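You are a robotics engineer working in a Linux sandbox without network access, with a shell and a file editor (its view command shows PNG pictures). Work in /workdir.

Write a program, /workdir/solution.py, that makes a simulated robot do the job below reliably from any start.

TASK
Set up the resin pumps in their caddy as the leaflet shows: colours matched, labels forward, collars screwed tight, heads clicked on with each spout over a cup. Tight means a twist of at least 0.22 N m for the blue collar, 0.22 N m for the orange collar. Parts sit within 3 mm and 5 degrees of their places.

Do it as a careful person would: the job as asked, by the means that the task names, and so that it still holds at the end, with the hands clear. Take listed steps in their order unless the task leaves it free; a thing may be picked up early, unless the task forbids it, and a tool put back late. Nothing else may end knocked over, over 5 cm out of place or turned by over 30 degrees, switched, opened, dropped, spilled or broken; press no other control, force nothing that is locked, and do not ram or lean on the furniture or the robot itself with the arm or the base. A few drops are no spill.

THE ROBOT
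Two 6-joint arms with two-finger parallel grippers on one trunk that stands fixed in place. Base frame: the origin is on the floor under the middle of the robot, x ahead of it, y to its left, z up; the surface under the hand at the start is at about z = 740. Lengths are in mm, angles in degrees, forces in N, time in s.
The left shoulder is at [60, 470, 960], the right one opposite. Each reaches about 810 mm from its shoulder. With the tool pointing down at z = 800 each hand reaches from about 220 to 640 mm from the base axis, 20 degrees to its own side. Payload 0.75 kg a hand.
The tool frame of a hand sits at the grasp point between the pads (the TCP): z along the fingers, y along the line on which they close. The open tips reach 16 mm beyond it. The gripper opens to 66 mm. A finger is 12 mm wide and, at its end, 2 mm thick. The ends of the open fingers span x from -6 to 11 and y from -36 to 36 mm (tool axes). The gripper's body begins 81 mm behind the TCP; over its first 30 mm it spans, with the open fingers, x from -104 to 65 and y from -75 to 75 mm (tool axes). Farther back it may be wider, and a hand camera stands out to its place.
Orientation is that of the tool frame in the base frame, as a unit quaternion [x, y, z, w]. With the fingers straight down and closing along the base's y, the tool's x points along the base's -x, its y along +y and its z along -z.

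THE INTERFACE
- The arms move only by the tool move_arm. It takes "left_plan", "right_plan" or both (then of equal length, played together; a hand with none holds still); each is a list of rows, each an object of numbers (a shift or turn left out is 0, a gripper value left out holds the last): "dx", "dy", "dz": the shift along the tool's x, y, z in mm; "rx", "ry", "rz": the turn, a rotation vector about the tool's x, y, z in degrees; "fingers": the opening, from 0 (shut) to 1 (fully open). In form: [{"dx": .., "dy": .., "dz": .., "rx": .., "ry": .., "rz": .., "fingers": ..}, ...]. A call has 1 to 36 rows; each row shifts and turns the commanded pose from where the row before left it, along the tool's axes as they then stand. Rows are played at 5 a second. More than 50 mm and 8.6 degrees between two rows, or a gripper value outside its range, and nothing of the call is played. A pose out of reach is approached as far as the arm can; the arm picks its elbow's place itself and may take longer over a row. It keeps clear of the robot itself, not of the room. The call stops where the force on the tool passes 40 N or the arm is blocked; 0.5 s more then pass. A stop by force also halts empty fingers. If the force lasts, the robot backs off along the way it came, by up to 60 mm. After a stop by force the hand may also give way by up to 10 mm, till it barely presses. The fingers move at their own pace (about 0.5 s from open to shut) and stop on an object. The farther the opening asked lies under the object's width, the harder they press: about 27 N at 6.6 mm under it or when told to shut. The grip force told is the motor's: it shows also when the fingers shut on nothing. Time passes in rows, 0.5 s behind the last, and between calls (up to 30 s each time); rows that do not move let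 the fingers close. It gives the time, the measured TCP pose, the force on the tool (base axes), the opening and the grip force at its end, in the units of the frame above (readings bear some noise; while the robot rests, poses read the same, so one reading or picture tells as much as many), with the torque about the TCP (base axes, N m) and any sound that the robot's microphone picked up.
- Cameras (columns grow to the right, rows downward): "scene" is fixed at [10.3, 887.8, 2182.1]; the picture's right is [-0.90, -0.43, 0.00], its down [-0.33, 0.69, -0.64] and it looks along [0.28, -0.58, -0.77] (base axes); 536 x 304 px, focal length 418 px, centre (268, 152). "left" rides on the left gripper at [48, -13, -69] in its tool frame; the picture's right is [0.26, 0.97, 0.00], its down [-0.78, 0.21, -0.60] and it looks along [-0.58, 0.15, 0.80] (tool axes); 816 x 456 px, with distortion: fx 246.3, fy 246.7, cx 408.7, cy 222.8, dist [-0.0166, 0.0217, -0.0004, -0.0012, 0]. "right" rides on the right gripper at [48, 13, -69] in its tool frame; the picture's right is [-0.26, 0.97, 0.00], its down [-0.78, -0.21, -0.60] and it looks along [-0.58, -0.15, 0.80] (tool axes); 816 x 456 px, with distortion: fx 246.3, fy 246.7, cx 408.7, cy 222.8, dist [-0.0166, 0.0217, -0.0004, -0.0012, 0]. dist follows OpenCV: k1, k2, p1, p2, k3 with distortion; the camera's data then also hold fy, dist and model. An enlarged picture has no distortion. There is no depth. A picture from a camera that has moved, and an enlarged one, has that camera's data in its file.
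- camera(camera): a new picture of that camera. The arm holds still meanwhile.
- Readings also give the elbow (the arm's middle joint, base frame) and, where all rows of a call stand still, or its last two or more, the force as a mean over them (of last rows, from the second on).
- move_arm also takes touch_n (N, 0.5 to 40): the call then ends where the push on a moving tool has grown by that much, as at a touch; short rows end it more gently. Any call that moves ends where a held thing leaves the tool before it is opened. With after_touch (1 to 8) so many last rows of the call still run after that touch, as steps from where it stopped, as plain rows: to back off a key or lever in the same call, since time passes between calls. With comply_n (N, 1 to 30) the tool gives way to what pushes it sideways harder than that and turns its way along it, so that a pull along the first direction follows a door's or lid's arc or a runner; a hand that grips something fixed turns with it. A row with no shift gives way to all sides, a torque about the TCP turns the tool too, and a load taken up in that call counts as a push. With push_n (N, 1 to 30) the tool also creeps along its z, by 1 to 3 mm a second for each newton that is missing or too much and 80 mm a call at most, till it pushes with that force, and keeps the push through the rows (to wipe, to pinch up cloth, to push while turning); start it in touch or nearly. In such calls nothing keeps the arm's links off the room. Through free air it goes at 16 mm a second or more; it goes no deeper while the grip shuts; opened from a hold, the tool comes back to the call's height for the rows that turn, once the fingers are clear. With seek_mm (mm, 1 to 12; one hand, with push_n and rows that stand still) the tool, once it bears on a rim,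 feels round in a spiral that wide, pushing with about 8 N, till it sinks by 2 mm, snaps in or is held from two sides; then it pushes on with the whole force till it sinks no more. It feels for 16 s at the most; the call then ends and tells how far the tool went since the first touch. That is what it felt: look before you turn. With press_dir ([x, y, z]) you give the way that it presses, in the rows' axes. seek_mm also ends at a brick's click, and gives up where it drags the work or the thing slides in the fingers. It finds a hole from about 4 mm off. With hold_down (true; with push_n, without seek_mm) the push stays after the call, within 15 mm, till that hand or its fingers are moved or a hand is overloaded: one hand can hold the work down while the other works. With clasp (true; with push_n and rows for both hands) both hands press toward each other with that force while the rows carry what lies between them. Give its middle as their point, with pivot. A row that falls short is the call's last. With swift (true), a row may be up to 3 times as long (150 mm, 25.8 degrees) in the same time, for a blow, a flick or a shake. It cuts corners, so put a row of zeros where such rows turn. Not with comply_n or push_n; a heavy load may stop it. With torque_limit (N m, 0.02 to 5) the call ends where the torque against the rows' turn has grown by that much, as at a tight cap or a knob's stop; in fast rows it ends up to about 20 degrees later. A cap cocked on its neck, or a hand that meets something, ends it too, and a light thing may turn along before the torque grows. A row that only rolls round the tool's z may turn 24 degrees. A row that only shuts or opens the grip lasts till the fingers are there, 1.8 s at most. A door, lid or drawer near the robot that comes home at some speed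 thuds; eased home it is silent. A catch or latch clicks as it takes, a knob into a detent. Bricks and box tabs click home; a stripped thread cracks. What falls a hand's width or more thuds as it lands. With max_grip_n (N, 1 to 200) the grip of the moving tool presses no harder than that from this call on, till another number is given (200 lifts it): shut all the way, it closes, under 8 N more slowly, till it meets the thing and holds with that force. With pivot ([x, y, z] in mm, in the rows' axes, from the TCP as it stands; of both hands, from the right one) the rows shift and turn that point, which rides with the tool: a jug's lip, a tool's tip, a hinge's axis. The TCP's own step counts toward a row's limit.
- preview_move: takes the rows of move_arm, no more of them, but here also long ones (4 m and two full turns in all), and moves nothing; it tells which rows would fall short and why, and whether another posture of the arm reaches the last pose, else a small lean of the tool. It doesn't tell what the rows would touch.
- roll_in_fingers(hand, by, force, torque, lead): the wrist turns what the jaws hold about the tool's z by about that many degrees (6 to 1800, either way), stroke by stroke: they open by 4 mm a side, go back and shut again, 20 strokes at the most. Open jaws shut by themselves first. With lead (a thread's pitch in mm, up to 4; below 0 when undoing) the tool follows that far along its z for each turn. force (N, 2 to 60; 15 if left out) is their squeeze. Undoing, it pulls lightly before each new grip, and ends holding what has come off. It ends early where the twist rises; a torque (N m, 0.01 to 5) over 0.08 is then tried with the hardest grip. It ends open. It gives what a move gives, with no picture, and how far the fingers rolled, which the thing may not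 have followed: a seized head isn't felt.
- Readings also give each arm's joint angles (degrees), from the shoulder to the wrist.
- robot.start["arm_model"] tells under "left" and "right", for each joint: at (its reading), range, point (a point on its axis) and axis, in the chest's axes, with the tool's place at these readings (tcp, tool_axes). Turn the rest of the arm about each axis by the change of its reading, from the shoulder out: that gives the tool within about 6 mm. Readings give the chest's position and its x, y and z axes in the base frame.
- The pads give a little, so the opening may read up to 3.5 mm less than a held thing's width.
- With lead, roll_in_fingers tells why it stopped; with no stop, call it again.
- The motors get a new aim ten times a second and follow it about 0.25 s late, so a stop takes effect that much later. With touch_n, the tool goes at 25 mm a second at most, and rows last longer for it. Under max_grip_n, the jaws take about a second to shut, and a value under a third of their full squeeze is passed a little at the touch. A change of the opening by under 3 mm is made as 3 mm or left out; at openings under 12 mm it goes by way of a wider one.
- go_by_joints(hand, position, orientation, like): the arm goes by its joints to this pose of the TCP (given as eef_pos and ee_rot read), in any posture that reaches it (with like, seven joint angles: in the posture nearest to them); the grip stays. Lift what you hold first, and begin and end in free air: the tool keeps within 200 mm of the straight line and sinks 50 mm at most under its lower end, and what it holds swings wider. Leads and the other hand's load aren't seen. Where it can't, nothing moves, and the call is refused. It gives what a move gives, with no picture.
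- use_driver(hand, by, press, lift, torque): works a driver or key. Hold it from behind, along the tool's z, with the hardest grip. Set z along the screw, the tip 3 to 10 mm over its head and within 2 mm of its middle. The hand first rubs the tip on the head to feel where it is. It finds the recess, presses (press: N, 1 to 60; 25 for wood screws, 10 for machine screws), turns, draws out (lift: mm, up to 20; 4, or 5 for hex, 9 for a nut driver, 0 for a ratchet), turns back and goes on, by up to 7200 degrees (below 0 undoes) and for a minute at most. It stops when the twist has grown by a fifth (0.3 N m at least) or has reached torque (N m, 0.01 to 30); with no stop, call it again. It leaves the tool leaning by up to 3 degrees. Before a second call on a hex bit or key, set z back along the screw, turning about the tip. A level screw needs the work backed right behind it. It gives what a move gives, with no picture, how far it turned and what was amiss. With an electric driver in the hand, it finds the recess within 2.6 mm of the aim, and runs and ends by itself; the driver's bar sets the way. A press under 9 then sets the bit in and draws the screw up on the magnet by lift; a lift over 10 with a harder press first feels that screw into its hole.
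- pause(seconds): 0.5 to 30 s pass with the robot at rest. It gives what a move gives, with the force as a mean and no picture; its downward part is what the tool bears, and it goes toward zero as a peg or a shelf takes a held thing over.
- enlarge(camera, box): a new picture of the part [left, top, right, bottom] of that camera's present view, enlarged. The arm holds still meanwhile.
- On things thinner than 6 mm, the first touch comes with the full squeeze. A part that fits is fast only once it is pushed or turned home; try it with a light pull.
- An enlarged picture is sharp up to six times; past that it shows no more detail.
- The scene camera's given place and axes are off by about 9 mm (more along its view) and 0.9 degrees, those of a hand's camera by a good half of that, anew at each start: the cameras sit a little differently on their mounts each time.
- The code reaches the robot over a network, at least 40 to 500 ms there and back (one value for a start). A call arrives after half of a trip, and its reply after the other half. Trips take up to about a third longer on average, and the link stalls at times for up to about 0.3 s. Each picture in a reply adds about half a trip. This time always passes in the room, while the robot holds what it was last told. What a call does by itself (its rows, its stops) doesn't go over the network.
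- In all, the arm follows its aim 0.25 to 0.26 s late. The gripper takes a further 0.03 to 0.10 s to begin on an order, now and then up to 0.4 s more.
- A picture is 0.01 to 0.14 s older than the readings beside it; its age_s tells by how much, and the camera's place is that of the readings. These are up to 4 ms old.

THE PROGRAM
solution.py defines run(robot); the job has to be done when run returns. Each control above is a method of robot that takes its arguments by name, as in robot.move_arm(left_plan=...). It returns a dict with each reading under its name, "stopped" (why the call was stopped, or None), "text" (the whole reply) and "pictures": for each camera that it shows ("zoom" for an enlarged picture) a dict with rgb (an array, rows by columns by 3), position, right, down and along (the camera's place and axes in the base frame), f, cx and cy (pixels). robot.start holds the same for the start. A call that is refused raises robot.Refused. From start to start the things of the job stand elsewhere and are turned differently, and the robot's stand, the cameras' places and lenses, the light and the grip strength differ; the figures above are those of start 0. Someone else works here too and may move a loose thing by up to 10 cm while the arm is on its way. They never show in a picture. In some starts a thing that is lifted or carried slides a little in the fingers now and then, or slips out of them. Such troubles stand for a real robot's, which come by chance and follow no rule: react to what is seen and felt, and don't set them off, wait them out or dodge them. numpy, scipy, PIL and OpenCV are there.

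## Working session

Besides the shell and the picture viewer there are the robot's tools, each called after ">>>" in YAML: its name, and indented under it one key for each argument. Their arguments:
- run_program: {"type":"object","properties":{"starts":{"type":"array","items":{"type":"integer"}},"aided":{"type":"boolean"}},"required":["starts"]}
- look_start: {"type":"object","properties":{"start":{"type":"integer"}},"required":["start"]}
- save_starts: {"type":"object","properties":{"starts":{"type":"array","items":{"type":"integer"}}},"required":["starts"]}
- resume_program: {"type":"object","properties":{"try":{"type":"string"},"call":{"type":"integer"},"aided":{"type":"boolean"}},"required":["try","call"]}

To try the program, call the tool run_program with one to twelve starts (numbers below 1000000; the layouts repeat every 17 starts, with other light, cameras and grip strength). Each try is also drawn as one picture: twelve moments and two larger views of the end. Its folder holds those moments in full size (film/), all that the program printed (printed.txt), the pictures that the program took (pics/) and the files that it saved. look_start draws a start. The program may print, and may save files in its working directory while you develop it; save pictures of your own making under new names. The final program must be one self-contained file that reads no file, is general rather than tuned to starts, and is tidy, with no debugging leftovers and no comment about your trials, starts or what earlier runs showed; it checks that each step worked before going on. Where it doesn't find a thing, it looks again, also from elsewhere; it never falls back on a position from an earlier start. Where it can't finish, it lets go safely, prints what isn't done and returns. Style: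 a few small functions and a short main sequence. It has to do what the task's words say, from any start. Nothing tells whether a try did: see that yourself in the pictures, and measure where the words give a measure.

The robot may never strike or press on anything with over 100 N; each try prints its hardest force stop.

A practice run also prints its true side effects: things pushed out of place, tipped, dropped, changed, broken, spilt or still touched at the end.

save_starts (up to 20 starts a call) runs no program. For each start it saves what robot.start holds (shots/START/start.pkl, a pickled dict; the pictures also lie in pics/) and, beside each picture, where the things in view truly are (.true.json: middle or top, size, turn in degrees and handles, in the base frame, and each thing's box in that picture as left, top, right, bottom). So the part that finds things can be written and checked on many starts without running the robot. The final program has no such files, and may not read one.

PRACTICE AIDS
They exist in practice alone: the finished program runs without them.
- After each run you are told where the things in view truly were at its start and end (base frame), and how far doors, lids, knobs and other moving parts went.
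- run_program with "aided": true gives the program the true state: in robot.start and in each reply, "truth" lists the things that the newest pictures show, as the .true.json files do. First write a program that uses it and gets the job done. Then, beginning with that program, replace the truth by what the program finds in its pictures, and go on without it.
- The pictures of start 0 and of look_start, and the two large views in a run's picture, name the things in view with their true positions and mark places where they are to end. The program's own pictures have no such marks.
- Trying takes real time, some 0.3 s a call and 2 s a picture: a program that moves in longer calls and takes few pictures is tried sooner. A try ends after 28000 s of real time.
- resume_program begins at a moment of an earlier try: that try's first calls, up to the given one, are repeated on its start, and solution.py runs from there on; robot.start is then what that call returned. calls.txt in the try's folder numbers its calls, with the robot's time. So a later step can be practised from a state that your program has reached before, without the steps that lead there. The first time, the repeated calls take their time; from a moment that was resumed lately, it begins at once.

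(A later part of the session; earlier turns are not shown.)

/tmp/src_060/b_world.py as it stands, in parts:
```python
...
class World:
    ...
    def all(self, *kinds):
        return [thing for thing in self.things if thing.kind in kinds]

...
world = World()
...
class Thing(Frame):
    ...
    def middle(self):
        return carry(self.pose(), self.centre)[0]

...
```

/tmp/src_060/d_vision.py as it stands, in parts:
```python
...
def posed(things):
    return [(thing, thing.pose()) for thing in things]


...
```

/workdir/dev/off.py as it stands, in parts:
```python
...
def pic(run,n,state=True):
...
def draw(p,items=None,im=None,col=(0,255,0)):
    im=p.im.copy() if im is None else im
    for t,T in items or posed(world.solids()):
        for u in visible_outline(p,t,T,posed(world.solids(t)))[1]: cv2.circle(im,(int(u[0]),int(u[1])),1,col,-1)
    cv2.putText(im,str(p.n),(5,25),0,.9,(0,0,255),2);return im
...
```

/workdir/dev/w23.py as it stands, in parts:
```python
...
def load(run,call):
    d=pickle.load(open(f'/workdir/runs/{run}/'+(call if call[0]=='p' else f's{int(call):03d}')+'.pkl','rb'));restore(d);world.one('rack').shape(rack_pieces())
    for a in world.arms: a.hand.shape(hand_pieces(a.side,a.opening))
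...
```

View /workdir/runs/061_start8504/film.png

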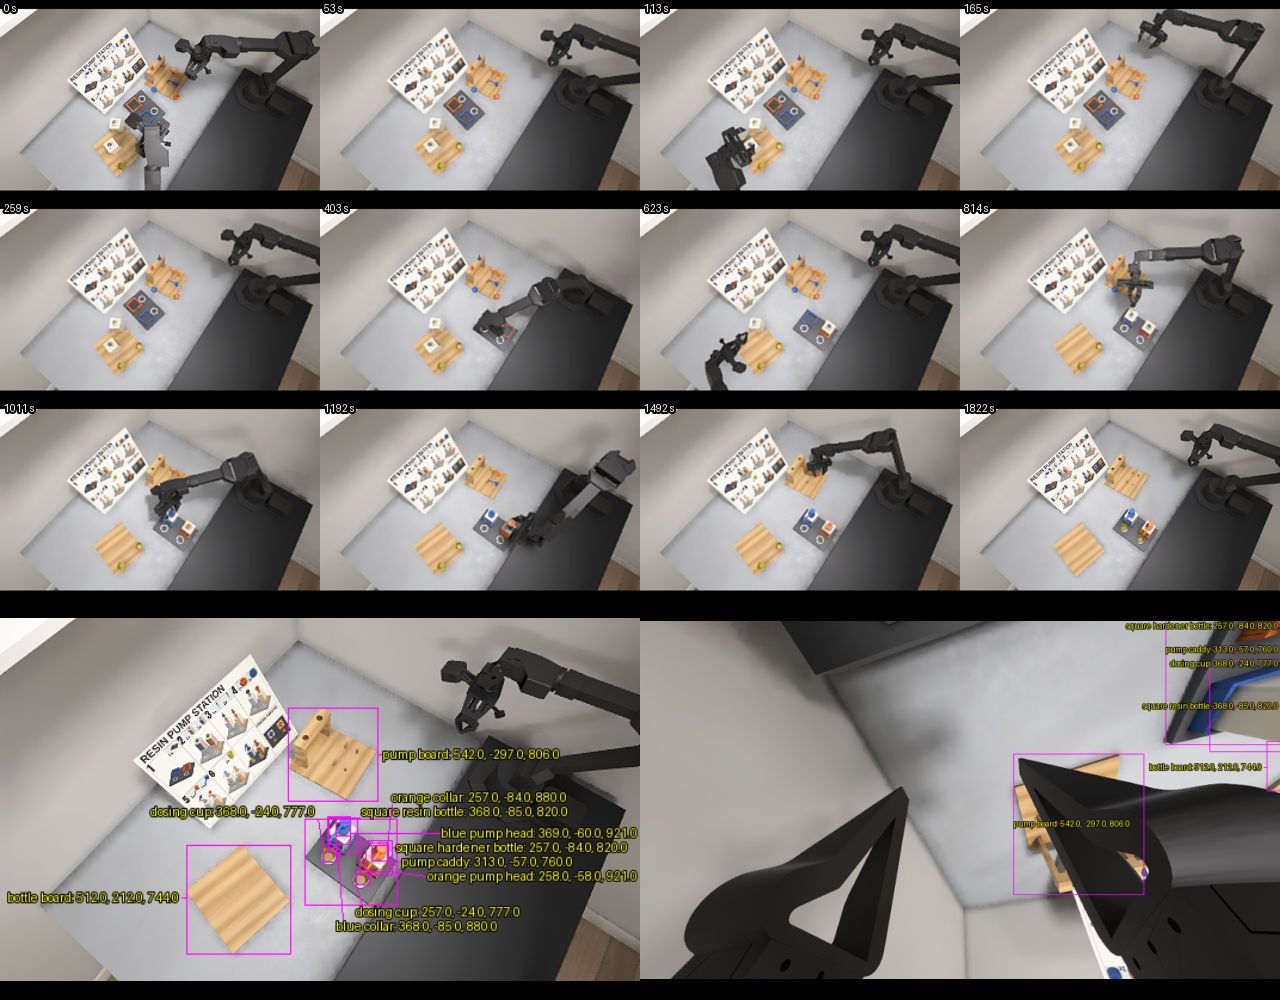

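```bash
cd /workdir/dev && cat > x4.py <<'P'
from off import *
ims=[]
for n in (99,101,102,108,120,121):
    p=pic('061_start8504',n); b=[t for t in world.all('bottle') if not t.parent or t.middle()[0]>500][-1]
    b=max(world.all('bottle'),key=lambda t:t.middle()[0])
    ims.append(draw(p,posed([b])))
cv2.imwrite('/workdir/v/a.png',np.vstack([np.hstack([cv2.resize(i,(612,342)) for i in ims[k:k+2]]) for k in (0,2,4)]))
calls,start=pickle.load(open('/workdir/runs/061_start8504/calls.pkl','rb'))
for k in (98,99,100,101):
    n,a,r=calls[k]; print(k+1,n,r['right_joint angles'],r['right_elbow'],r['right_eef_pos'],r['right_ee_rot'],r['right_force'])
print(calls[100][2]['text'][:900])
P
python3 x4.py; cat ../src/d_vision.py | sed -n 1,267p
```

```text
99 move_arm [-10.3, -29.5, 0.0, 131.4, 1.1, 78.1, -5.6] [-34.2, -453.1, 1249.9] [255.6, -501.5, 989.0] [0.043, 0.999, 0.01, 0.002] [4.7, -1.4, 2.7]
# ---------------------------------------------------------------- pictures

# Weights on the logarithms of red, green and blue that grow towards the inside of each colour.
EDGE_WEIGHTS = {"blue": (-1, 0, 1), "orange": (1.6, -1.6, 0), "yellow": (-0.5, 1.5, -1), "wood": (1, 0, -1),
                "white": (0.25, 0.25, 0.25), "dark": (-0.25, -0.25, -0.25), "hole": (-0.25, -0.25, -0.25),
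                "finger": (-0.25, -0.25, -0.25)}
GOOD_FIT = 0.55


def ramp(value, low, high):
    return np.clip((value - low) / (high - low), 0, 1)


class Picture:
    """A pinhole picture from a hand camera, kept as logarithms less those of the table's grey."""

    def __init__(self, arm, logs, f, centre, turned=np.eye(4)):
        self.arm, self.logs, self.f, self.centre, self.turned = arm, logs, f, np.array(centre), turned
        self.size = np.array(logs.shape[1::-1])

    def pose(self):
        return self.arm.camera.pose() @ self.turned

    def eye(self):
        return self.pose()[:3, 3]

    def pixels(self, points):
        local = carry(inv(self.pose()), points)
        return local[:, :2] / np.maximum(local[:, 2:], 5) * self.f + self.centre

    def rays(self, pixels):
        return unit(np.c_[(pixels - self.centre) / self.f, np.ones(len(pixels))]) @ self.pose()[:3, :3].T

    def holds(self, pixels):
        return np.all((pixels > 3) & (pixels < self.size - 4), axis=-1)

    def grid(self, step=1):
        return np.stack(np.meshgrid(*(np.arange(0, n, step) + 0.5 for n in self.size)), -1)

    def sample(self, pixels):
        x, y = np.moveaxis(pixels - 0.5, -1, 0).astype(np.float32)
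        return cv2.remap(self.logs, x, y, cv2.INTER_LINEAR, borderMode=cv2.BORDER_REPLICATE)

    def towards(self, spot, pitch, size):
        """A small picture aimed at a spot, with this many mm a pixel there, and where it is valid."""
        local = carry(inv(self.pose()), spot)[0]
        view = Picture(self.arm, np.zeros((size, size)), norm(local) / pitch, (size / 2, size / 2), aligning(UP, local))
        pixels = self.pixels(self.eye() + 100 * view.rays(view.grid(0.5).reshape(-1, 2) - 0.25))
        pixels = pixels.reshape(2 * size, 2 * size, 2)
        view.logs = cv2.resize(self.sample(pixels), (size, size), interpolation=cv2.INTER_AREA)
        return view, self.holds(pixels[::2, ::2])


def share(logs, colour):
    """How surely pixels show this colour, from 0 to 1."""
    red, yellow, light = logs[..., 0] - logs[..., 1], logs[..., 1] - logs[..., 2], logs.mean(-1)
    dull = ramp(np.abs(red) + np.abs(yellow), 0.42, 0.3)
    if colour == "blue":
        return ramp(-red - yellow, 0.25, 0.45)
    if colour == "orange":
        return ramp(red, 0.43, 0.6)
    if colour == "yellow":
        return ramp(yellow - 2 * red, 0.3, 0.55)
    if colour == "wood":
        return ramp(red + yellow, 0.27, 0.4) * ramp(red, 0.6, 0.45) * ramp(red, 0.08, 0.16)
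    if colour == "dark":
        return dull * ramp(light, -0.45, -0.75)
    if colour == "cream":
        return dull * ramp(yellow, 0.03, 0.09) * ramp(light, -1.3, -0.9)
    return dull * ramp(light, -0.5, -0.2)


def logarithms(rgb):
    return np.log(cv2.GaussianBlur(rgb.astype(np.float32), (0, 0), 0.8) + 10)


def table_grey(picture):
    """The commonest dull and light colour over the work area."""
    pixels = picture.grid(4)
    spots = on_level(picture.eye(), picture.rays(pixels.reshape(-1, 2)), TABLE)
    logs = cv2.blur(picture.sample(pixels), (3, 3)).reshape(-1, 3)[in_work_area(spots)]
    logs = logs[(np.ptp(logs, axis=1) < 0.33) & (logs.mean(1) > np.percentile(logs.mean(1), 90) - 0.6)]
    tints = np.diff(logs)
    tree = cKDTree(tints)
    commonest = tints[tree.query_ball_point(tints, 0.025, return_length=True).argmax()]
    return np.median(logs[tree.query_ball_point(commonest, 0.04)], axis=0)


def on_level(origin, rays, height):
    return origin + rays * (height - origin[2]) / np.minimum(rays[:, 2:], -1e-3)


def in_work_area(points):
    return np.all((points[..., :2] > WORK_AREA[0]) & (points[..., :2] < WORK_AREA[1]), axis=-1)


def photograph(arm, points):
    """An enlarged picture from this hand's camera that takes in these points, as far as it can."""
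    view = world.robot.start["pictures"][arm.name]
    whole = Picture(arm, view["rgb"], view["f"], (view["cx"], view["cy"]))
    pixels = whole.pixels(points).clip(0, whole.size)
    zoom = np.clip(((np.ptp(pixels, axis=0) + 16) / whole.size).max(), 1 / 6, 1)
    corner = ((pixels.min(0) + pixels.max(0) - zoom * whole.size) / 2).clip(0, (1 - zoom) * whole.size)
    frame = np.r_[corner, corner + zoom * whole.size].round().astype(int).tolist()
    data = world.robot.enlarge(camera=arm.name, box=frame)["pictures"]["zoom"]
    arm.note_camera(data)
    picture = Picture(arm, logarithms(data["rgb"]), data["f"], (data["cx"], data["cy"]))
    if arm.grey is None:
        arm.grey = table_grey(picture)
    picture.logs -= arm.grey
    return picture


def cast(origin, rays, bodies):
    """For each ray: how far it is to the first piece of the (thing, pose) pairs, and that piece's colour."""
    depth, colour = np.full(len(rays), np.inf), np.full(len(rays), "", "U6")
    for thing, T in bodies:
        start, ways = carry(inv(T), origin)[0], rays @ T[:3, :3]
        near = np.flatnonzero(passes(start, ways, thing))
        for piece in thing.pieces if len(near) else ():
            chosen = near[passes(start, ways[near], piece)]
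            slope = ways[chosen] @ piece.planes[:, :3].T + 1e-12
            meet = -(piece.planes[:, :3] @ start + piece.planes[:, 3]) / slope
            enter, leave = np.where(slope < 0, meet, 0).max(1), np.where(slope > 0, meet, np.inf).min(1)
            hit = (enter < leave) & (enter > 0) & (enter < depth[chosen])
            depth[chosen[hit]], colour[chosen[hit]] = enter[hit], piece.colour
    return depth, colour


def passes(start, ways, body):
    """Which rays go through the ball around a thing or piece."""
    offset = body.centre - start
    return np.maximum(ways @ offset, 0) ** 2 > offset @ offset - body.radius ** 2


def posed(things):
    return [(thing, thing.pose()) for thing in things]


# ---------------------------------------------------------------- fitting a model to edges

def outline(picture, thing, T):
    """Samples along the outline of each piece: points of the thing, pixels, normals and colours."""
    hulls = []
    for piece in thing.pieces:
        pixels = picture.pixels(carry(T, piece.corners))
        ring = cv2.convexHull(pixels.astype(np.float32), returnPoints=False)[:, 0]
        edges = pixels[np.roll(ring, -1)] - pixels[ring]
        if piece.colour != "robot":
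            hulls.append((piece, ring, edges, np.r_[0, np.cumsum(norm(edges, axis=1) + 1e-9)]))
    step = max(3, sum(hull[3][-1] for hull in hulls) / 700)
    points, normals, colours = [], [], []
    for piece, ring, edges, way in hulls:
        index, part = np.divmod(np.interp(np.arange(step / 2, way[-1], step), way, np.arange(len(way))), 1)
        index, part = index.astype(int), part[:, None]
        points.append(piece.corners[ring[index]] * (1 - part) + piece.corners[np.roll(ring, -1)[index]] * part)
        normals.append(unit(edges[index, ::-1] * (1, -1)))
        colours += [piece.colour] * len(index)
    points = np.vstack(points)
    return points, picture.pixels(carry(T, points)), np.vstack(normals), np.array(colours)


def visible_outline(picture, thing, T, others):
    """The samples that show as an edge, the colours beyond them, and their share of all such samples."""
    points, pixels, normals, colours = outline(picture, thing, T)
    eye, distance = picture.eye(), norm(carry(T, points) - picture.eye(), axis=1)
    inward, outward = picture.rays(pixels - 1.2 * normals), picture.rays(pixels + 2.5 * normals)
    (inner, inside), (outer, beyond) = cast(eye, inward, [(thing, T)]), cast(eye, outward, [(thing, T)])
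    edge = (inside == colours) & (beyond != colours) & (beyond != "robot") & (outer > distance - 1.5)
    shown = edge & picture.holds(pixels)
    for offset in (-5, 0, 5):
        chosen = np.flatnonzero(shown)
        depth, colour = cast(eye, picture.rays(pixels[chosen] + offset * normals[chosen]), others)
        alike = (colour == colours[chosen]) & (depth < outer[chosen]) & (offset > 0)
        shown[chosen[alike | (depth < np.minimum(distance, inner)[chosen] - 2)]] = False
    return points[shown], pixels[shown], normals[shown], colours[shown], beyond[shown], shown.sum() / max(edge.sum(), 1)


def nearest_edges(picture, pixels, normals, colours, beyond, reach):
    """Along each normal: how far off the best edge of the right kind lies, and how strong it is."""
    offsets = np.arange(-reach - 2, reach + 2.1, 0.5)
    profile = picture.sample(pixels[:, None] + offsets[:, None] * normals[:, None])
    offsets, drop = offsets[3:-3], profile[:, :-6] - profile[:, 6:]
    inner, outer = (np.array([EDGE_WEIGHTS.get(c, (0, 0, 0)) for c in names]) for names in (colours, beyond))
    score = np.einsum("ntc,nc->nt", drop, inner)
    holes, plain = colours == "hole", ~inner.any(1)
    score[holes] = np.maximum(score, -np.einsum("ntc,nc->nt", drop, outer))[holes]
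    score[plain] = (np.abs(drop.mean(2)) + 2 * np.abs(drop[..., 0] - drop[..., 2]))[plain]
    best = (score * np.exp(-0.5 * (offsets / reach) ** 2)).argmax(1)
    slope = norm(np.exp(profile[:, :-6]) - np.exp(profile[:, 6:]), axis=2) + 1e-9
    slope *= np.abs(offsets - offsets[best, None]) <= 1.6
    weight = np.maximum(slope - 0.6 * slope.max(1, keepdims=True), 0)
    return weight @ offsets / weight.sum(1), score[np.arange(len(best)), best]


def edge_slopes(picture, T, points, normals):
    """How far each sample moves along its normal with a twist of the thing."""
    relative = inv(picture.pose()) @ T
    local = carry(relative, points)
    by_shift = np.c_[normals, -(normals * local[:, :2]).sum(1) / local[:, 2]] * picture.f / local[:, 2:]
    by_shift = by_shift @ relative[:3, :3]
    return np.c_[by_shift, np.radians(np.cross(points, by_shift))]


class Fit:
    """A thing's pose as the edges of one picture give it, starting from a guess with that covariance."""

    def __init__(self, picture, thing, guess, covariance):
        self.picture, self.thing, self.T = picture, thing, guess
        others, prior = posed(world.solids(thing)), inv(covariance + np.diag(spread(0.01, 0.01)))
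        depth = max(carry(inv(picture.pose()) @ guess, thing.centre)[0, 2], 30)
        blur, reach = max(0.7, 0.25 * picture.f / depth), None
        for _ in range(8):
            points, pixels, normals, *colours, self.seen = visible_outline(picture, thing, self.T, others)
            if len(points) < 20:
                self.quality = self.contrast = self.seen = 0.0
                return
            if reach is None:
                J = edge_slopes(picture, self.T, points, normals)
                reach = np.clip(2.5 * np.sqrt(((J @ covariance) * J).sum(1).mean()), 4 * blur, 36)
            offset, strength = nearest_edges(picture, pixels, normals, *colours, reach)
            edges, trust = pixels + offset[:, None] * normals, ramp(strength, 0.03, 0.15)
            for step in range(4):
                misfit = ((picture.pixels(carry(self.T, points)) - edges) * normals).sum(1)
                J, scale = edge_slopes(picture, self.T, points, normals), max(blur, reach / (1.5 + step))
                weight = trust / (1 + (misfit / scale) ** 2) ** 2 * min(1, 40 / len(points)) / scale ** 2
                pull = (J.T * weight) @ misfit + prior @ untwist(inv(guess) @ self.T)
                change = -np.linalg.solve((J.T * weight) @ J + prior, pull)
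                self.T = self.T @ twist(change)
            misfit = misfit + J @ change
            if reach <= 3 * blur:
                break
            reach = max(3 * blur, reach * 0.62)
        close = 1 / (1 + (misfit / (1.5 * blur)) ** 4)
        self.quality, self.contrast = np.mean(trust * close), np.mean(strength * close)
        Q, self.slopes = np.linalg.qr(J * np.sqrt(weight)[:, None])
        self.misfit, self.relative = Q.T @ (misfit * np.sqrt(weight)), inv(picture.pose()) @ self.T
        self.noise = np.eye(6) + self.slopes @ np.diag(spread(0.15, 0.1) ** 2) @ self.slopes.T

    def residual(self):
        change = untwist(inv(self.picture.pose() @ self.relative) @ self.thing.pose())
        return self.misfit + self.slopes @ change, self.slopes @ relative_jacobian(self.picture, self.thing)

    def surprise(self):
        """How badly the fit agrees with what is believed: about 6 if it does."""
        misfit, H = self.residual()
        return misfit @ np.linalg.solve(H @ world.covariance @ H.T + self.noise, misfit)


def relative_jacobian(picture, thing):
    return adjoint(inv(thing.pose())) @ (thing.jacobian() - picture.arm.camera.jacobian())


def fit_expected(picture, thing, slack=1.0):
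    H = relative_jacobian(picture, thing)
    return Fit(picture, thing, thing.pose(), H @ world.covariance @ H.T + np.diag(spread(slack, slack) ** 2))


def track(picture, thing):
    """Refines what is believed by a thing that shows where it is expected; tells whether it does."""
    fit = fit_expected(picture, thing, 0.5)
    if fit.quality < GOOD_FIT + 0.25 * ramp(fit.seen, 0.3, 0.05) or fit.surprise() > 40:
        return False
    world.fuse(fit.residual, fit.noise)
    return True

Traceback (most recent call last):
  File "/workdir/dev/x4.py", line 10, in <module>
    n,a,r=calls[k]; print(k+1,n,r['right_joint angles'],r['right_elbow'],r['right_eef_pos'],r['right_ee_rot'],r['right_force'])
                                ~^^^^^^^^^^^^^^^^^^^^^^
KeyError: 'right_joint angles'
```

View /workdir/v/a.png

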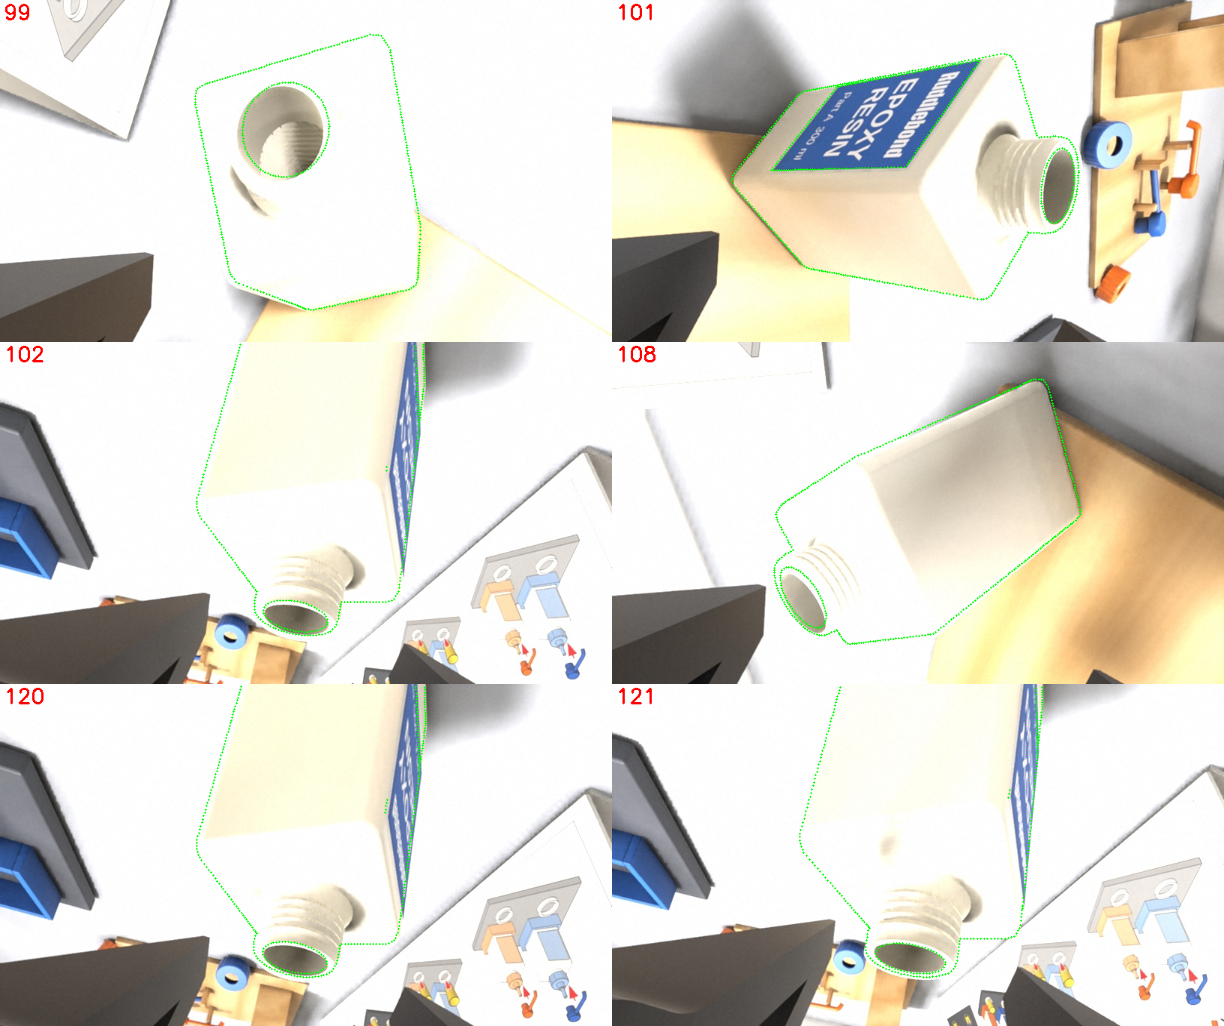

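```bash
cd /workdir && cat src/e_find.py src/g_look.py
```

```text
# ---------------------------------------------------------------- finding things

# For each kind: the turn about its z after which it looks the same (0 if round),
# and the ways in which it may lie, as turns about its y and x.
SYMMETRY = {"caddy": 360, "rack": 360, "board": 180,
            "bottle": 90, "pump": 0, "collar": 0, "head": 360, "cup": 0}
LIES = {"bottle": [(0, 0), (90, 0), (62, 0)], "cup": [(0, 0), (83, 0), (180, 0)], "pump": [(95, 0)],
        "collar": [(0, 0), (22, 0), (180, 0), (90, 0)], "head": [(9, 0), (0, 180), (0, 95), (0, -95)]}
FLAT = np.array([25, 25, 0.3, 0.05, 0.05, 10])


def shows(thing):
    """The colours by which a thing is recognised, the most telling first."""
    unused = ("hole", "tube") + COLOURS * (thing.kind == "bottle")
    colours = [piece.colour for piece in thing.pieces if piece.colour not in unused]
    return sorted(set(colours), key=lambda colour: (colour in ("dark", "white"), colours.index(colour)))


def evidence(picture, valid, thing, distance, step=1):
    """For each pixel and colour of the thing: 1 for it, -1 against it, 0 if other things tell."""
    pixels = picture.grid(step)
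    logs, others = picture.sample(pixels), posed(world.solids(thing))
    depth, colour = (a.reshape(pixels.shape[:2]) for a in cast(picture.eye(), picture.rays(pixels.reshape(-1, 2)), others))
    blind = ~valid | (depth < distance) | np.isin(colour, ("paper", "finger", "robot"))
    coloured = sum(share(logs, other) for other in ("blue", "orange", "yellow")) > 0.4
    layers = []
    for wanted in shows(thing):
        taken = np.isin(colour, (wanted, "cream") if wanted in (*COLOURS, "wood") else wanted)
        hidden = blind | coloured & (wanted in ("cream", "wood"))
        mute = cv2.dilate(np.uint8(taken), np.ones((5, 5))) | cv2.dilate(np.uint8(hidden), np.ones((3, 3)))
        layers.append((2 * share(logs, wanted) - 1) * (mute == 0))
    return np.float32(np.dstack(layers))


def likely_spots(picture, thing, near=None):
    """Places on the table where the thing's colour shows and nothing known explains it."""
    pixels, eye = picture.grid(4), picture.eye()
    level = TABLE + min(thing.centre[2], 40)
    spots = on_level(eye, picture.rays(pixels.reshape(-1, 2)), level).reshape(*pixels.shape[:2], 3)
    distance = norm(spots - eye, axis=2)
    wanted = in_work_area(spots) & (distance < 800)
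    if near is not None:
        wanted &= norm(spots - near, axis=2) < 110 + thing.radius
    votes = evidence(picture, wanted, thing, distance - 60, 4)[..., 0]
    chosen = cv2.medianBlur(votes, 3) > 0.2
    spots, areas, found = spots[chosen], (4 * distance[chosen] / picture.f) ** 2, []
    while len(found) < 6 and areas.sum() > 0:
        trials = spots[areas > 0][::np.count_nonzero(areas) // 150 + 1]
        weights = areas * (norm(trials[:, None] - spots, axis=2) < thing.radius)
        weights = weights[weights.sum(1).argmax()]
        if weights.sum() < min(0.1 * thing.radius ** 2, 300):
            break
        found.append(weights @ spots / weights.sum())
        areas = areas * (norm(spots - found[-1], axis=1) > 0.9 * thing.radius)
    return found


def stencil(view, thing, T):
    """The thing's colours in this view with a rim of opposite sign, cut to size, and the cut's corner."""
    colours, canvas = shows(thing), np.zeros(view.size[::-1], np.uint8)
    ends = np.cumsum([len(piece.corners) for piece in thing.pieces])
    pixels = np.split(np.int32(16 * (view.pixels(carry(T, thing.corners)) - 0.5).clip(-500, 500)), ends[:-1])
    eye = carry(inv(T), view.eye())[0]
    for piece, corners in zip(thing.pieces, pixels):
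        if piece.colour in colours:
            cv2.fillConvexPoly(canvas, cv2.convexHull(corners), colours.index(piece.colour) + 1, shift=4)
        elif piece.colour == "hole" and thing.kind != "head" and (eye[2] - piece.centre[2]) * (piece.centre[2] - 1) > 0:
            cv2.fillConvexPoly(canvas, cv2.convexHull(corners), 9, shift=4)
    x, y, width, height = cv2.boundingRect(cv2.dilate(canvas, np.ones((7, 7))))
    canvas, layers, weights = canvas[y:y + height, x:x + width], [], []
    for index in range(len(colours)):
        inside = np.uint8(canvas == index + 1)
        rim = cv2.dilate(inside, np.ones((7, 7))) * (canvas != index + 1) * (canvas != 9)
        layers.append(inside / max(inside.sum(), 1) * 0.6 - rim / max(rim.sum(), 1) * 0.4)
        weights.append(np.sqrt(inside.sum() + 1))
    return np.float32(np.dstack(layers) * weights / sum(weights)), (x, y)


def lies(thing):
    """The thing turned every way in which it may lie about its most telling part, and that part's height."""
    telling = np.vstack([piece.corners for piece in thing.pieces if piece.colour == shows(thing)[0]])
    for number, (pitch, roll) in enumerate(LIES.get(thing.kind, [(0, 0)])):
        R = turn("y", pitch) @ turn("x", roll) @ shift(*-ball_around(telling)[0])
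        period = 360 if pitch % 180 else SYMMETRY[thing.kind]
        for yaw in range(0, period or 1, 30 if thing.kind == "collar" else 10):
            yield number, turn("z", yaw) @ R, TABLE + 4 * (thing.kind in LIES) - carry(R, thing.corners)[:, 2].min()


def guesses(picture, thing, spot):
    """For each way of lying, the poses near a spot that match the colours best: (score, pose)."""
    view, valid = picture.towards(spot, thing.radius / 26, 104)
    eye = view.eye()
    votes, found = evidence(view, valid, thing, norm(spot - eye) - min(thing.radius, 30)), []
    for number, R, height in lies(thing):
        middle = on_level(eye, unit(spot - eye)[None], height)
        kernel, corner = stencil(view, thing, shift(*middle[0]) @ R)
        _, score, _, place = cv2.minMaxLoc(cv2.matchTemplate(votes, kernel, cv2.TM_CCORR))
        middle = on_level(eye, view.rays(view.centre + [np.subtract(place, corner)]), height)
        found.append((score, number, shift(*middle[0]) @ R))
    best = []
    for score, number, T in sorted(found, key=lambda guess: -guess[0]):
        rivals = [other for _, kind, other in best if kind == number]
        if len(rivals) < 2 and all(abs(wrap(yaw_of(T @ inv(other)))) > 35 for other in rivals):
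            best.append((score, number, T))
    return [(score, T) for score, _, T in best]


def match(picture, thing, T):
    """How well the colours agree with this pose, from -1 to 1, and how much of it they can tell."""
    middle = carry(T, thing.centre)[0]
    view, valid = picture.towards(middle, thing.radius / 36, 96)
    votes = evidence(view, valid, thing, norm(middle - view.eye()) - min(thing.radius, 30))
    kernel, (x, y) = stencil(view, thing, T)
    votes = votes[y:y + kernel.shape[0], x:x + kernel.shape[1]]
    told = (np.abs(kernel) * (votes != 0)).sum()
    return (kernel * votes).sum() / (told + 0.05), told


def label_of(bottle):
    """The colour of a bottle's label and the face that bears it; nothing if it has not been seen."""
    face, colour = np.unravel_index(bottle.labels[:, :2].argmax(), (4, 2))
    return (COLOURS[colour], face) if bottle.labels[face, colour] > max(12, bottle.labels[face, 2]) else ()


def read_label(picture, thing, T):
    """Counts the blue, orange and blank points on each face, if the thing at T is a bottle."""
    x, z = combos(np.linspace(-19, 19, 7), np.linspace(34, 85, 9))
    eye, others, counts = picture.eye(), posed(world.solids(thing)), np.zeros((4, 3))
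    for face, side in enumerate(T @ turn("z", (0, 90, 180, 270)) if thing.kind == "bottle" else ()):
        points = carry(side, np.c_[x, np.full(len(x), -28), z])
        pixels, rays = picture.pixels(points), unit(points - eye)
        shown = picture.holds(pixels) & (rays @ side[:3, 1] > 0.2) & (cast(eye, rays, others)[0] > norm(points - eye, axis=1))
        votes = [share(picture.sample(pixels[None])[0], colour)[shown].sum() for colour in COLOURS]
        counts[face] = votes + [shown.sum() - sum(votes)]
    return counts


def set_label(thing, counts):
    """Believes these counts, and gives a bottle's model the label that they show."""
    before, thing.labels = label_of(thing), counts
    if label_of(thing) != before:
        thing.shape(bottle_pieces(*label_of(thing)))


def label_guesses(picture, bottle):
    """The poses of a bottle that would explain a four-cornered patch of colour as its label."""
    lens = np.array([(picture.f, 0, picture.centre[0] - 0.5), (0, picture.f, picture.centre[1] - 0.5), (0, 0, 1)])
    masks = [np.uint8(share(picture.logs, colour) > 0.5) for colour in COLOURS]
    for patch in (patch for mask in masks for patch in cv2.findContours(mask, cv2.RETR_EXTERNAL, cv2.CHAIN_APPROX_SIMPLE)[0]):
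        hull = cv2.convexHull(patch, clockwise=True)
        corners = np.float64(cv2.approxPolyDP(hull, 0.04 * cv2.arcLength(hull, True), True))
        for first in range(4 if len(corners) == 4 and cv2.contourArea(patch) > 400 else 0):
            _, turns, shifts, errors = cv2.solvePnPGeneric(LABEL, np.roll(corners, first, 0), lens, None,
                                                           flags=cv2.SOLVEPNP_SQPNP)
            T = picture.pose() @ twist(np.r_[shifts[0][:, 0], np.degrees(turns[0][:, 0])])
            seen_already = any(norm(carry(T, bottle.centre) - other.middle()) < 45 for other in world.solids(bottle))
            if errors[0, 0] < 3 and plausible(bottle, T) and not seen_already:
                yield T


def discover(picture, thing, near=None):
    """The best fit of the thing anywhere in the picture, or near a point; None if none is convincing.

    A bottle in front of the leaflet, which has its colour, is told by its label.
    """
    found = [guess for spot in likely_spots(picture, thing, near) for guess in guesses(picture, thing, spot)]
    found.sort(key=lambda guess: -guess[0])
    starts = [(T, 0) for score, T in found[:6] if score > max(0.25, found[0][0] - 0.25)]
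    starts += [(T, 0.85) for T in label_guesses(picture, thing)] if thing.kind == "bottle" else []
    doubt = np.diag(spread(2 + thing.radius / 12, 7 if thing.kind in LIES else 3) ** 2)
    best, most, counts = None, 0.6, thing.labels
    for T, credit in starts:
        for covariance in (doubt, doubt / 2):
            set_label(thing, read_label(picture, thing, T))
            fit = Fit(picture, thing, T, covariance)
            T = fit.T
        agreement, told = match(picture, thing, T)
        merit = fit.quality * max(np.sqrt(max(agreement, 0)) * min(1, 0.3 + fit.seen, 0.3 + told), credit)
        if merit > most and plausible(thing, T):
            best, most = fit, merit
    set_label(thing, counts)
    return best


def plausible(thing, T):
    """Whether a thing at T would rest on the table or something low, not on a bottle's neck nor through the leaflet."""
    corners, leaflet = carry(T, thing.corners), world.one("leaflet")
    x, y, z = carry(inv(leaflet.pose()), corners).T
    through = leaflet.known and np.any((np.abs(x) < 190) & (y > np.interp(z, *leaflet.corners[[0, 2], :0:-1].T) + 30))
    return abs(corners[:, 2].min() - TABLE - 5) < 30 and not through and (thing.kind != "bottle" or T[2, 2] > -0.4)


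def likeness(thing, T, wanted):
    """Of the poses that look the same as T, the one turned most like wanted."""
    relative, period = inv(T) @ wanted, SYMMETRY[thing.kind]
    angle = np.degrees(np.arctan2(relative[1, 0] - relative[0, 1], relative[0, 0] + relative[1, 1]))
    return T @ turn("z", period * round(angle / period) if period else angle)


def adopt(fit):
    """Believes a discovered fit: as a refinement if it agrees with what was believed, else afresh."""
    picture, thing = fit.picture, fit.thing
    if thing.known:
        again = Fit(picture, thing, likeness(thing, fit.T, thing.pose()), np.diag(spread(1, 1) ** 2))
        if again.quality > GOOD_FIT and again.surprise() < 40:
            return world.fuse(again.residual, again.noise)
    if thing.kind in LIES:
        thing.put(fit.T, spread(15, 15), thing.parent if thing.parent in world.arms else None)
    else:
        thing.put(shift(*fit.T[:2, 3], TABLE) @ turn("z", yaw_of(fit.T)), FLAT)
    set_label(thing, read_label(picture, thing, fit.T))
    world.fuse(fit.residual, fit.noise)


def busyness(picture):
    """Where a picture shows edges that no known thing explains: from -0.5 to 0.5, and 0 where it cannot tell."""
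    steps = sum(np.abs(cv2.Sobel(picture.logs, -1, *order)).max(2) for order in ((1, 0), (0, 1)))
    pixels = picture.grid(4)
    hit = cast(picture.eye(), picture.rays(pixels.reshape(-1, 2)), posed(world.solids()))[1] != ""
    hit = cv2.dilate(np.uint8(hit).reshape(pixels.shape[:2]), np.ones((3, 3)))
    return np.pad(((ramp(steps, 0.08, 0.3) - 0.5) * (1 - cv2.resize(hit, tuple(picture.size))))[1:-1, 1:-1], 1)


def place_leaflet(leaflet, picture):
    """Stands the leaflet where its face shows print, its border an edge and its surroundings neither."""
    across, up = combos(np.linspace(-16, 16, 33) / 14, np.linspace(-12, 12, 25) / 10)
    corner, top, side = leaflet.corners[[0, 2, 4]]
    points = corner + np.outer(across + 1, side - corner) / 2 + np.outer(up + 1, top - corner) / 2
    out = np.maximum(np.abs(across), np.abs(up)).round(2)
    weights = np.select([out > 1, out == 1], [-1.2, 2.0], 0.3)
    busy, draw = busyness(picture), np.random.default_rng(0)
    bounds = (650, -300, -125), (980, 200, -55)
    trials = draw.uniform(*bounds, (3000, 3))
    for blur in (6, 4, 2.5, 1.5, 0.8):
        places = carry(shift(*trials.T[:2], TABLE) @ turn("z", trials[:, 2]), points).reshape(-1, 3)
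        x, y = picture.pixels(places).clip(0, picture.size - 1).astype(int).T
        score = cv2.GaussianBlur(busy, (0, 0), blur)[y, x].reshape(len(trials), -1) @ weights
        best = trials[np.argsort(-score)[:60]]
        trials = np.clip(np.repeat(best, 20, 0) + draw.normal(size=(1200, 3)) * (2, 2, 0.5) * blur, *bounds)
    if score.max() > 60:
        leaflet.put(shift(*best[0, :2], TABLE) @ turn("z", best[0, 2]), np.zeros(6))


# ---------------------------------------------------------------- looking

SEARCH_SPOTS = [(540, -70), (480, -330), (500, 160), (440, -480), (630, 200), (610, -400), (400, 280),
                (330, -80), (300, -320), (300, 150), (650, 50), (640, -200), (560, 380), (300, -520), (580, -560)]
LOOSE = ("bottle", "collar", "head", "cup")


def by_nearness(point):
    return sorted(world.arms, key=lambda arm: norm(arm.shoulder - point))


def make_way(arm):
    """Takes the other arm aside, unless it holds something."""
    if not arm.other().held:
        try:
            park(arm.other())
        except Trouble:
            if not arm.held:
                park(arm)
                park(arm.other())


def look(arms, target, *wishes):
    """Brings the camera that is best placed to look at a target, the first arm's if it is about as good; gives that arm."""
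    choices = [(cost + 2.5 * rank, q, arm) for rank, arm in enumerate(arms) for cost, q in viewpoints(arm, target, *wishes)]
    if not choices:
        raise Trouble("no camera can get a view")
    _, q, arm = min(choices, key=lambda choice: choice[0])
    make_way(arm)
    go(arm, q, FULL_OPENING)
    return arm


def find_fingers(arm):
    """Learns how the camera sits on its mount from where the fingers show."""
    picture = photograph(arm, carry(arm.pose(), combos((-25, 25), (-55, 55), (-25, 25)).T))
    starts = arm.pose() @ shift(*arm.mount[:3, :3] @ combos((-6, 0, 6), (-6, 0, 6), (-15, -5, 5, 15)))
    fit = max((Fit(picture, arm.hand, T, np.diag(spread(3, 0.4) ** 2)) for T in starts), key=lambda fit: fit.contrast)
    if fit.quality > 0.7:
        world.fuse(fit.residual, fit.noise)
    return fit.quality > 0.7


def confirm(picture, thing):
    """Tells whether a thing shows where it is believed to be, and learns what the picture tells of it."""
    found = track(picture, thing)
    if found:
        set_label(thing, thing.labels + read_label(picture, thing, thing.pose()))
    return found


def refit(picture, thing):
    """Finds a thing that has slid or tipped a little from where it is believed to be."""
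    changes, pivot = np.vstack([np.zeros(6), np.diag(spread(7, 18)), -np.diag(spread(7, 18))]), thing.pivot()
    if thing.parent in world.arms:
        changes = np.vstack([changes, np.outer((-50, -40, -30, -9, 9, 30, 40, 50), np.eye(6)[4])])
    starts = [thing.pose() @ pivot @ twist(change) @ inv(pivot) for change in changes]
    fit = max((Fit(picture, thing, T, thing.covariance(spread(4, 7))) for T in starts), key=lambda fit: fit.quality)
    if fit.quality < GOOD_FIT + 0.12 or match(picture, thing, fit.T)[0] < 0.3:
        return False
    thing.put(fit.T, spread(6, 8), thing.parent)
    world.fuse(fit.residual, fit.noise)
    return True


def recognise(arm, thing):
    """Looks at a thing from where the arm stands, and round about if it has moved; tells whether it was found."""
    picture = photograph(arm, thing.marks(100, 12))
    if confirm(picture, thing) or thing.kind in LIES and refit(picture, thing):
        return True
    fit = discover(photograph(arm, thing.marks(100, 110)), thing, thing.middle())
    if fit:
        adopt(fit)
    return bool(fit) and confirm(photograph(arm, thing.marks(100, 12)), thing)


def view(thing, slant, directions, arms=None):
    """Looks at a thing from another direction than those listed and adds it to them; tells whether it was found."""
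    arm = look(arms or by_nearness(thing.middle()), thing.middle(), 130 + thing.radius, slant, directions, thing)
    directions.append(thing.middle() - arm.camera.pose()[:3, 3])
    return recognise(arm, thing)


def scan(spot, things, slant):
    """Looks over the table round a spot for these things; gives places where their colours show unexplained."""
    arm = look(by_nearness(spot), spot, 330, slant)
    picture = photograph(arm, spot + combos((-150, 150), (-150, 150), (0, 90)).T)
    for thing in world.all("caddy", "rack", "board"):
        if thing.known:
            track(picture, thing)
    for thing in things:
        fit = not thing.known and discover(picture, thing)
        if fit:
            adopt(fit)
            confirm(picture, thing)
    return [lead for thing in things if not thing.known for lead in likely_spots(picture, thing)[:1]]


def search(*things, near=None, count=40):
    """Looks over the table, from one place after another and closer at what may be them, till these things are found."""
    spots = [np.array([*spot, TABLE + 10]) for spot in SEARCH_SPOTS]
    if near is not None:
        spots = sorted(spots + [np.r_[near[:2], TABLE + 10]], key=lambda spot: norm(spot - near))
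    agenda, followed = [(spot, slant) for slant in (15, 45) for spot in spots], []
    for _ in range(count):
        if agenda and not all(thing.known for thing in things):
            spot, slant = agenda.pop(0)
            with contextlib.suppress(Trouble):
                for lead in scan(spot, things, slant):
                    tried = sum(norm(lead - other) < 70 for other in followed)
                    if tried < 2:
                        followed.append(lead)
                        agenda.insert(1 + 3 * tried, (lead, 20 + 25 * tried))
    missing = [str(thing) for thing in things if not thing.known]
    if missing:
        raise Trouble("cannot find the " + ", ".join(missing))


def sight(thing, views, arms):
    """Looks at a thing till it has been seen from so many sides; tells whether it was seen at all."""
    directions, found = [], 0
    for slant in (15, 45, 35, 25, 50)[:views + 2]:
        found += found < views and view(thing, slant, directions, arms)
    return found > 0


def locate(thing, views=2, arms=None):
    """Makes sure where a thing is; if it is gone, looks where it may have dropped into, and then everywhere."""
    if thing.known and sight(thing, views, arms):
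        return
    if thing.fast:
        raise Trouble(f"cannot make out the {thing}")
    last = thing.middle() if thing.middle()[2] > TABLE else None
    for base, local in thing.seats.items():
        thing.put(base.pose() @ local, spread(3, 3), base)
        if sight(thing, views, arms):
            return
    for _ in range(3):
        thing.known = False
        search(thing, near=last)
        if sight(thing, views, arms):
            return
    thing.known = False
    raise Trouble(f"cannot make out the {thing}")


def find_leaflet(leaflet):
    for y in (-100, 0, -200):
        if not leaflet.known:
            spot = np.array([740, y, TABLE + 60])
            arm = look(world.arms[::-1], spot, 470, 55, [(0.3, 1, -0.7), (0.3, -1, -0.7)])
            place_leaflet(leaflet, photograph(arm, spot + combos((-150, 300), (-400, 400), (-60, 260)).T))


def find_rack():
    rack = world.one("rack")
    locate(rack, 1)
    rack.shape(rack_pieces())
    for pump in world.all("pump"):
        pump.seats[rack] = shift(*RACK_HOLE[pump.colour])
        pump.put(rack.pose() @ pump.seats[rack], spread(1.5, 1.5))


def check_loose_things():
    for thing in sorted(world.all(*LOOSE), key=lambda thing: thing.middle()[1]):
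        locate(thing, 1)


def survey():
    """Finds everything on the table, and learns the errors of both arms from the caddy."""
    for arm in world.arms:
        park(arm)
        for y in (350, 250, 150):
            if find_fingers(arm):
                break
            look([arm], np.array([300, y * arm.side, TABLE]), 330, 10)
    for arm in world.arms[::-1]:
        locate(world.one("caddy"), 4, [arm])
    find_rack()
    find_leaflet(world.one("leaflet"))
    search(*world.all(*LOOSE))
    with contextlib.suppress(Trouble):
        search(world.one("board"), near=world.all("bottle")[0].middle(), count=5)
    check_loose_things()
```

```bash
cd /workdir/dev && cat > x5.py <<'P'
import glob,pickle,cv2,numpy as np
out=[]
for run in sorted(glob.glob('/workdir/runs/0[2-6]*')):
    fs=sorted(glob.glob(run+'/p0[0-3][0-9].pkl'))[2:32:2]
    if len(fs)<12: continue
    s={'left':[],'right':[]}
    for f in fs:
        d=pickle.load(open(f,'rb')); im=cv2.imdecode(d['jpg'],1); s[d['arm']].append((im.min(2)>248).mean())
    out.append((max(np.mean(s['left'] or [0]),np.mean(s['right'] or [0])),run.split('/')[-1],np.mean(s['left'] or [0]),np.mean(s['right'] or [0])))
out.sort(reverse=True); print(len(out))
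for o in out[:22]: print(o[1],round(o[2],2),round(o[3],2))
calls,start=pickle.load(open('/workdir/runs/061_start8504/calls.pkl','rb'))
for k in (98,100,101):
    n,a,r=calls[k]; print(k+1,n,r['right_joint angles'],r['right_elbow'],r['right_eef_pos'],r['right_ee_rot'],r['right_force'])
print(calls[100][1]);print(calls[100][2]['text'][:900])
P
python3 x5.py
```

```text
179
061_start8504 0.41 0.01
045_start96 0.0 0.02
052_start5107 0.0 0.02
043_start82 0.01 0.0
045_start62 0.0 0.01
057_start6805 0.0 0.01
045_start89 0.01 0.0
028_start40 0.0 0.01
024_start11 0.01 0.0
061_start6813 0.0 0.01
045_start97 0.01 0.0
043_start85 0.0 0.0
061_start6814 0.0 0.0
056_start1705 0.0 0.0
045_start92 0.0 0.0
038_start65 0.0 0.0
028_start48 0.0 0.0
038_start67 0.0 0.0
029_start48 0.0 0.0
039_start71 0.0 0.0
052_start5112 0.0 0.0
045_start91 0.0 0.0
99 move_arm [-10.3, -29.5, 0.0, 131.4, 1.1, 78.1, -5.6] [-34.2, -453.1, 1249.9] [255.6, -501.5, 989.0] [0.043, 0.999, 0.01, 0.002] [4.7, -1.4, 2.7]
101 move_arm [-13.4, -5.9, 0.0, 114.2, 16.5, 53.5, 74.7] [86.9, -476.9, 1264.8] [438.0, -513.2, 987.0] [0.727, 0.656, 0.189, 0.071] [3.4, -0.1, 1.0]
102 move_arm [38.1, 14.3, 0.0, 94.5, 6.8, 48.8, 56.5] [163.9, -388.0, 1236.2] [436.5, -151.9, 955.8] [0.186, 0.962, 0.178, 0.094] [-5.5, -5.5, -0.6]
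{'right_plan': [{'dx': -17.796972660629308, 'dy': 0.7677555012732569, 'dz': -0.968320383344917, 'rx': -1.251773311146889, 'ry': -1.4107163074580042, 'rz': 7.839688396843214, 'fingers': 1.0}, {'dx': -15.234705509047956, 'dy': 2.2622545092694395, 'dz': 0.5814588059189418, 'rx': -1.3144918815977953, 'ry': -1.4013217361608301, 'rz': 7.845476497503296}, {'dx': -14.862395616862955, 'dy': 3.862179281304236, 'dz': 1.1685733984161288, 'rx': -1.433775980553715, 'ry': -1.2446478230623625, 'rz': 7.851010781959144}, {'dx': -14.303055070263554, 'dy': 5.378506566501272, 'dz': 1.7431528731505068, 'rx': -1.5322742753731526, 'ry': -1.0827976249821034, 'rz': 7.8563912166204934}, {'dx': -13.576936080626297, 'dy': 6.786039371845234, 'dz': 2.304998379225026, 'rx': -1.611496143000821, 'ry': -0.9169697471414436, 'rz': 7.861647273562696}, {'dx': -12.706013217961186, 'dy': 8.067097222376631, 'dz': 2.8526058819265927, 'rx': -1.67218164435949, 'ry': -0.7493655479519832, 'rz': 7.8667411246014485}, {'dx': -11.713708382248797, 'dy': 9.208188402260589, 'dz': 3.3846212881669544, 'rx': -1.7152748122866612, 'ry': -0.5819185959866479, 'rz': 7.8716384713177705}, {'dx': -10.624160812903028, 'dy': 10.200001945211625, 'dz': 3.899832602417746, 'rx': -1.7418689077401655, 'ry': -0.4162883743631679, 'rz': 7.876308302866881}, {'dx': -9.461539605781354, 'dy': 11.037287107261875, 'dz': 4.39716222311074, 'rx': -1.7531550427002347, 'ry': -0.253862471335616, 'rz': 7.8807226538994275}, {'dx': -8.249412913749893, 'dy': 11.718633379616222, 'dz': 4.875659471824065, 'rx': -1.7503751075219953, 'ry': -0.09576610659085885, 'rz': 7.8848563690447016}, {'dx': -7.010185245183948, 'dy': 12.24616517766026, 'dz': 5.334493422962282, 'rx': -1.7347797003903005, 'ry': 0.05712218456633401, 'rz': 7.888686878868878}, {'dx': -5.764611604979109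, 'dy': 12.625165988555977, 'dz': 5.772946080150405, 'rx': -1.7075915370401775, 'ry': 0.2041498787037648, 'rz': 7.892193990818347}, {'dx': -4.531394682575524, 'dy': 12.863647031291634, 'dz': 6.1904059271610095, 'rx': -1.669974622759086, 'ry': 0.3448659361443695, 'rz': 7.895359697400032}, {'dx': -3.3268689069898016, 'dy': 12.971875432381012, 'dz': 6.586361865735398, 'rx': -1.6230092972420214, 'ry': 0.47899349106273587, 'rz': 7.898168002749007}, {'dx': -2.16477037652664, 'dy': 12.961863558085724, 'dz': 6.9603904592548815, 'rx': -1.5676715624767141, 'ry': 0.6064000568975298, 'rz': 7.9005967470218685}, {}, {}]}
time: 230.8
left_eef_pos: [265.4, 477.0, 1002.5]
left_ee_rot: [-0.012, 1.0, 0.002, -0.002]
left_force: [0.3, 0.2, -0.5]
left_ft_torque: [-0.01, -0.07, 0.04]
left_gripper_width: 66.0
left_finger_force: 0.0
left_joint angles: [-1.7, -28.2, 0.0, 127.9, -0.3, 80.6, -0.4]
left_elbow: [-28.9, 467.1, 1252.0]
right_eef_pos: [438.0, -513.2, 987.0]
right_ee_rot: [0.727, 0.656, 0.189, 0.071]
right_force: [3.4, -0.1, 1.0]
right_ft_torque: [0.07, -0.06, -0.1]
right_gripper_width: 66.0
right_finger_force: 0.0
right_joint angles: [-13.4, -5.9, 0.0, 114.2, 16.5, 53.5, 74.7]
right_elbow: [86.9, -476.9, 1264.8]
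right joints allow a turn about the tool's z of: [100.0, -250.0]
chest position: [-0.1, 0.1, 959.9]
chest axes: [[1.0, 0.0, 0.0], [0.0, 1.0, 0.0], [0.0, 0.0, 1.0]]
stops so far: 1, the hardest at 40 N
stopped in row 14 (right hand): the force on the tool passed its limit at 40 N (the readings are f
```

```bash
cd /workdir/dev && cat > x6.py <<'P'
import glob,pickle,cv2,numpy as np,json,os
ims=[]
for n in range(17):
    c=[d for d in glob.glob('/workdir/shots/*') if int(os.path.basename(d))%17==n]
    s=pickle.load(open(c[0]+'/start.pkl','rb'))['pictures']['scene']
    im=np.ascontiguousarray(s['rgb'][...,::-1]); im=cv2.resize(im,None,fx=2,fy=2,interpolation=cv2.INTER_CUBIC)
    R=np.array([s['right'],s['down'],s['along']])
    def px(P):
        l=R@(np.array(P,float)-s['position']); return tuple(int(2*v) for v in l[:2]/l[2]*s['f']+(s['cx'],s['cy']))
    for y,col in ((-600,(0,0,255)),(-720,(0,255,0)),(-840,(255,0,0))):
        for x in range(200,1101,30): cv2.circle(im,px((x,y,740)),1,col,-1)
    x,y=px((600,-720,740)); im=cv2.copyMakeBorder(im,200,200,200,200,0)[y+80:y+300,x+40:x+360].copy(); cv2.putText(im,str(n),(5,20),0,.7,(0,0,255),2); ims.append(im)
ims+=[0*ims[0]]*3
cv2.imwrite('/workdir/v/a.png',np.vstack([np.hstack(ims[k:k+4]) for k in range(0,20,4)]))
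P
python3 x6.py
```

```text
(no output)
```

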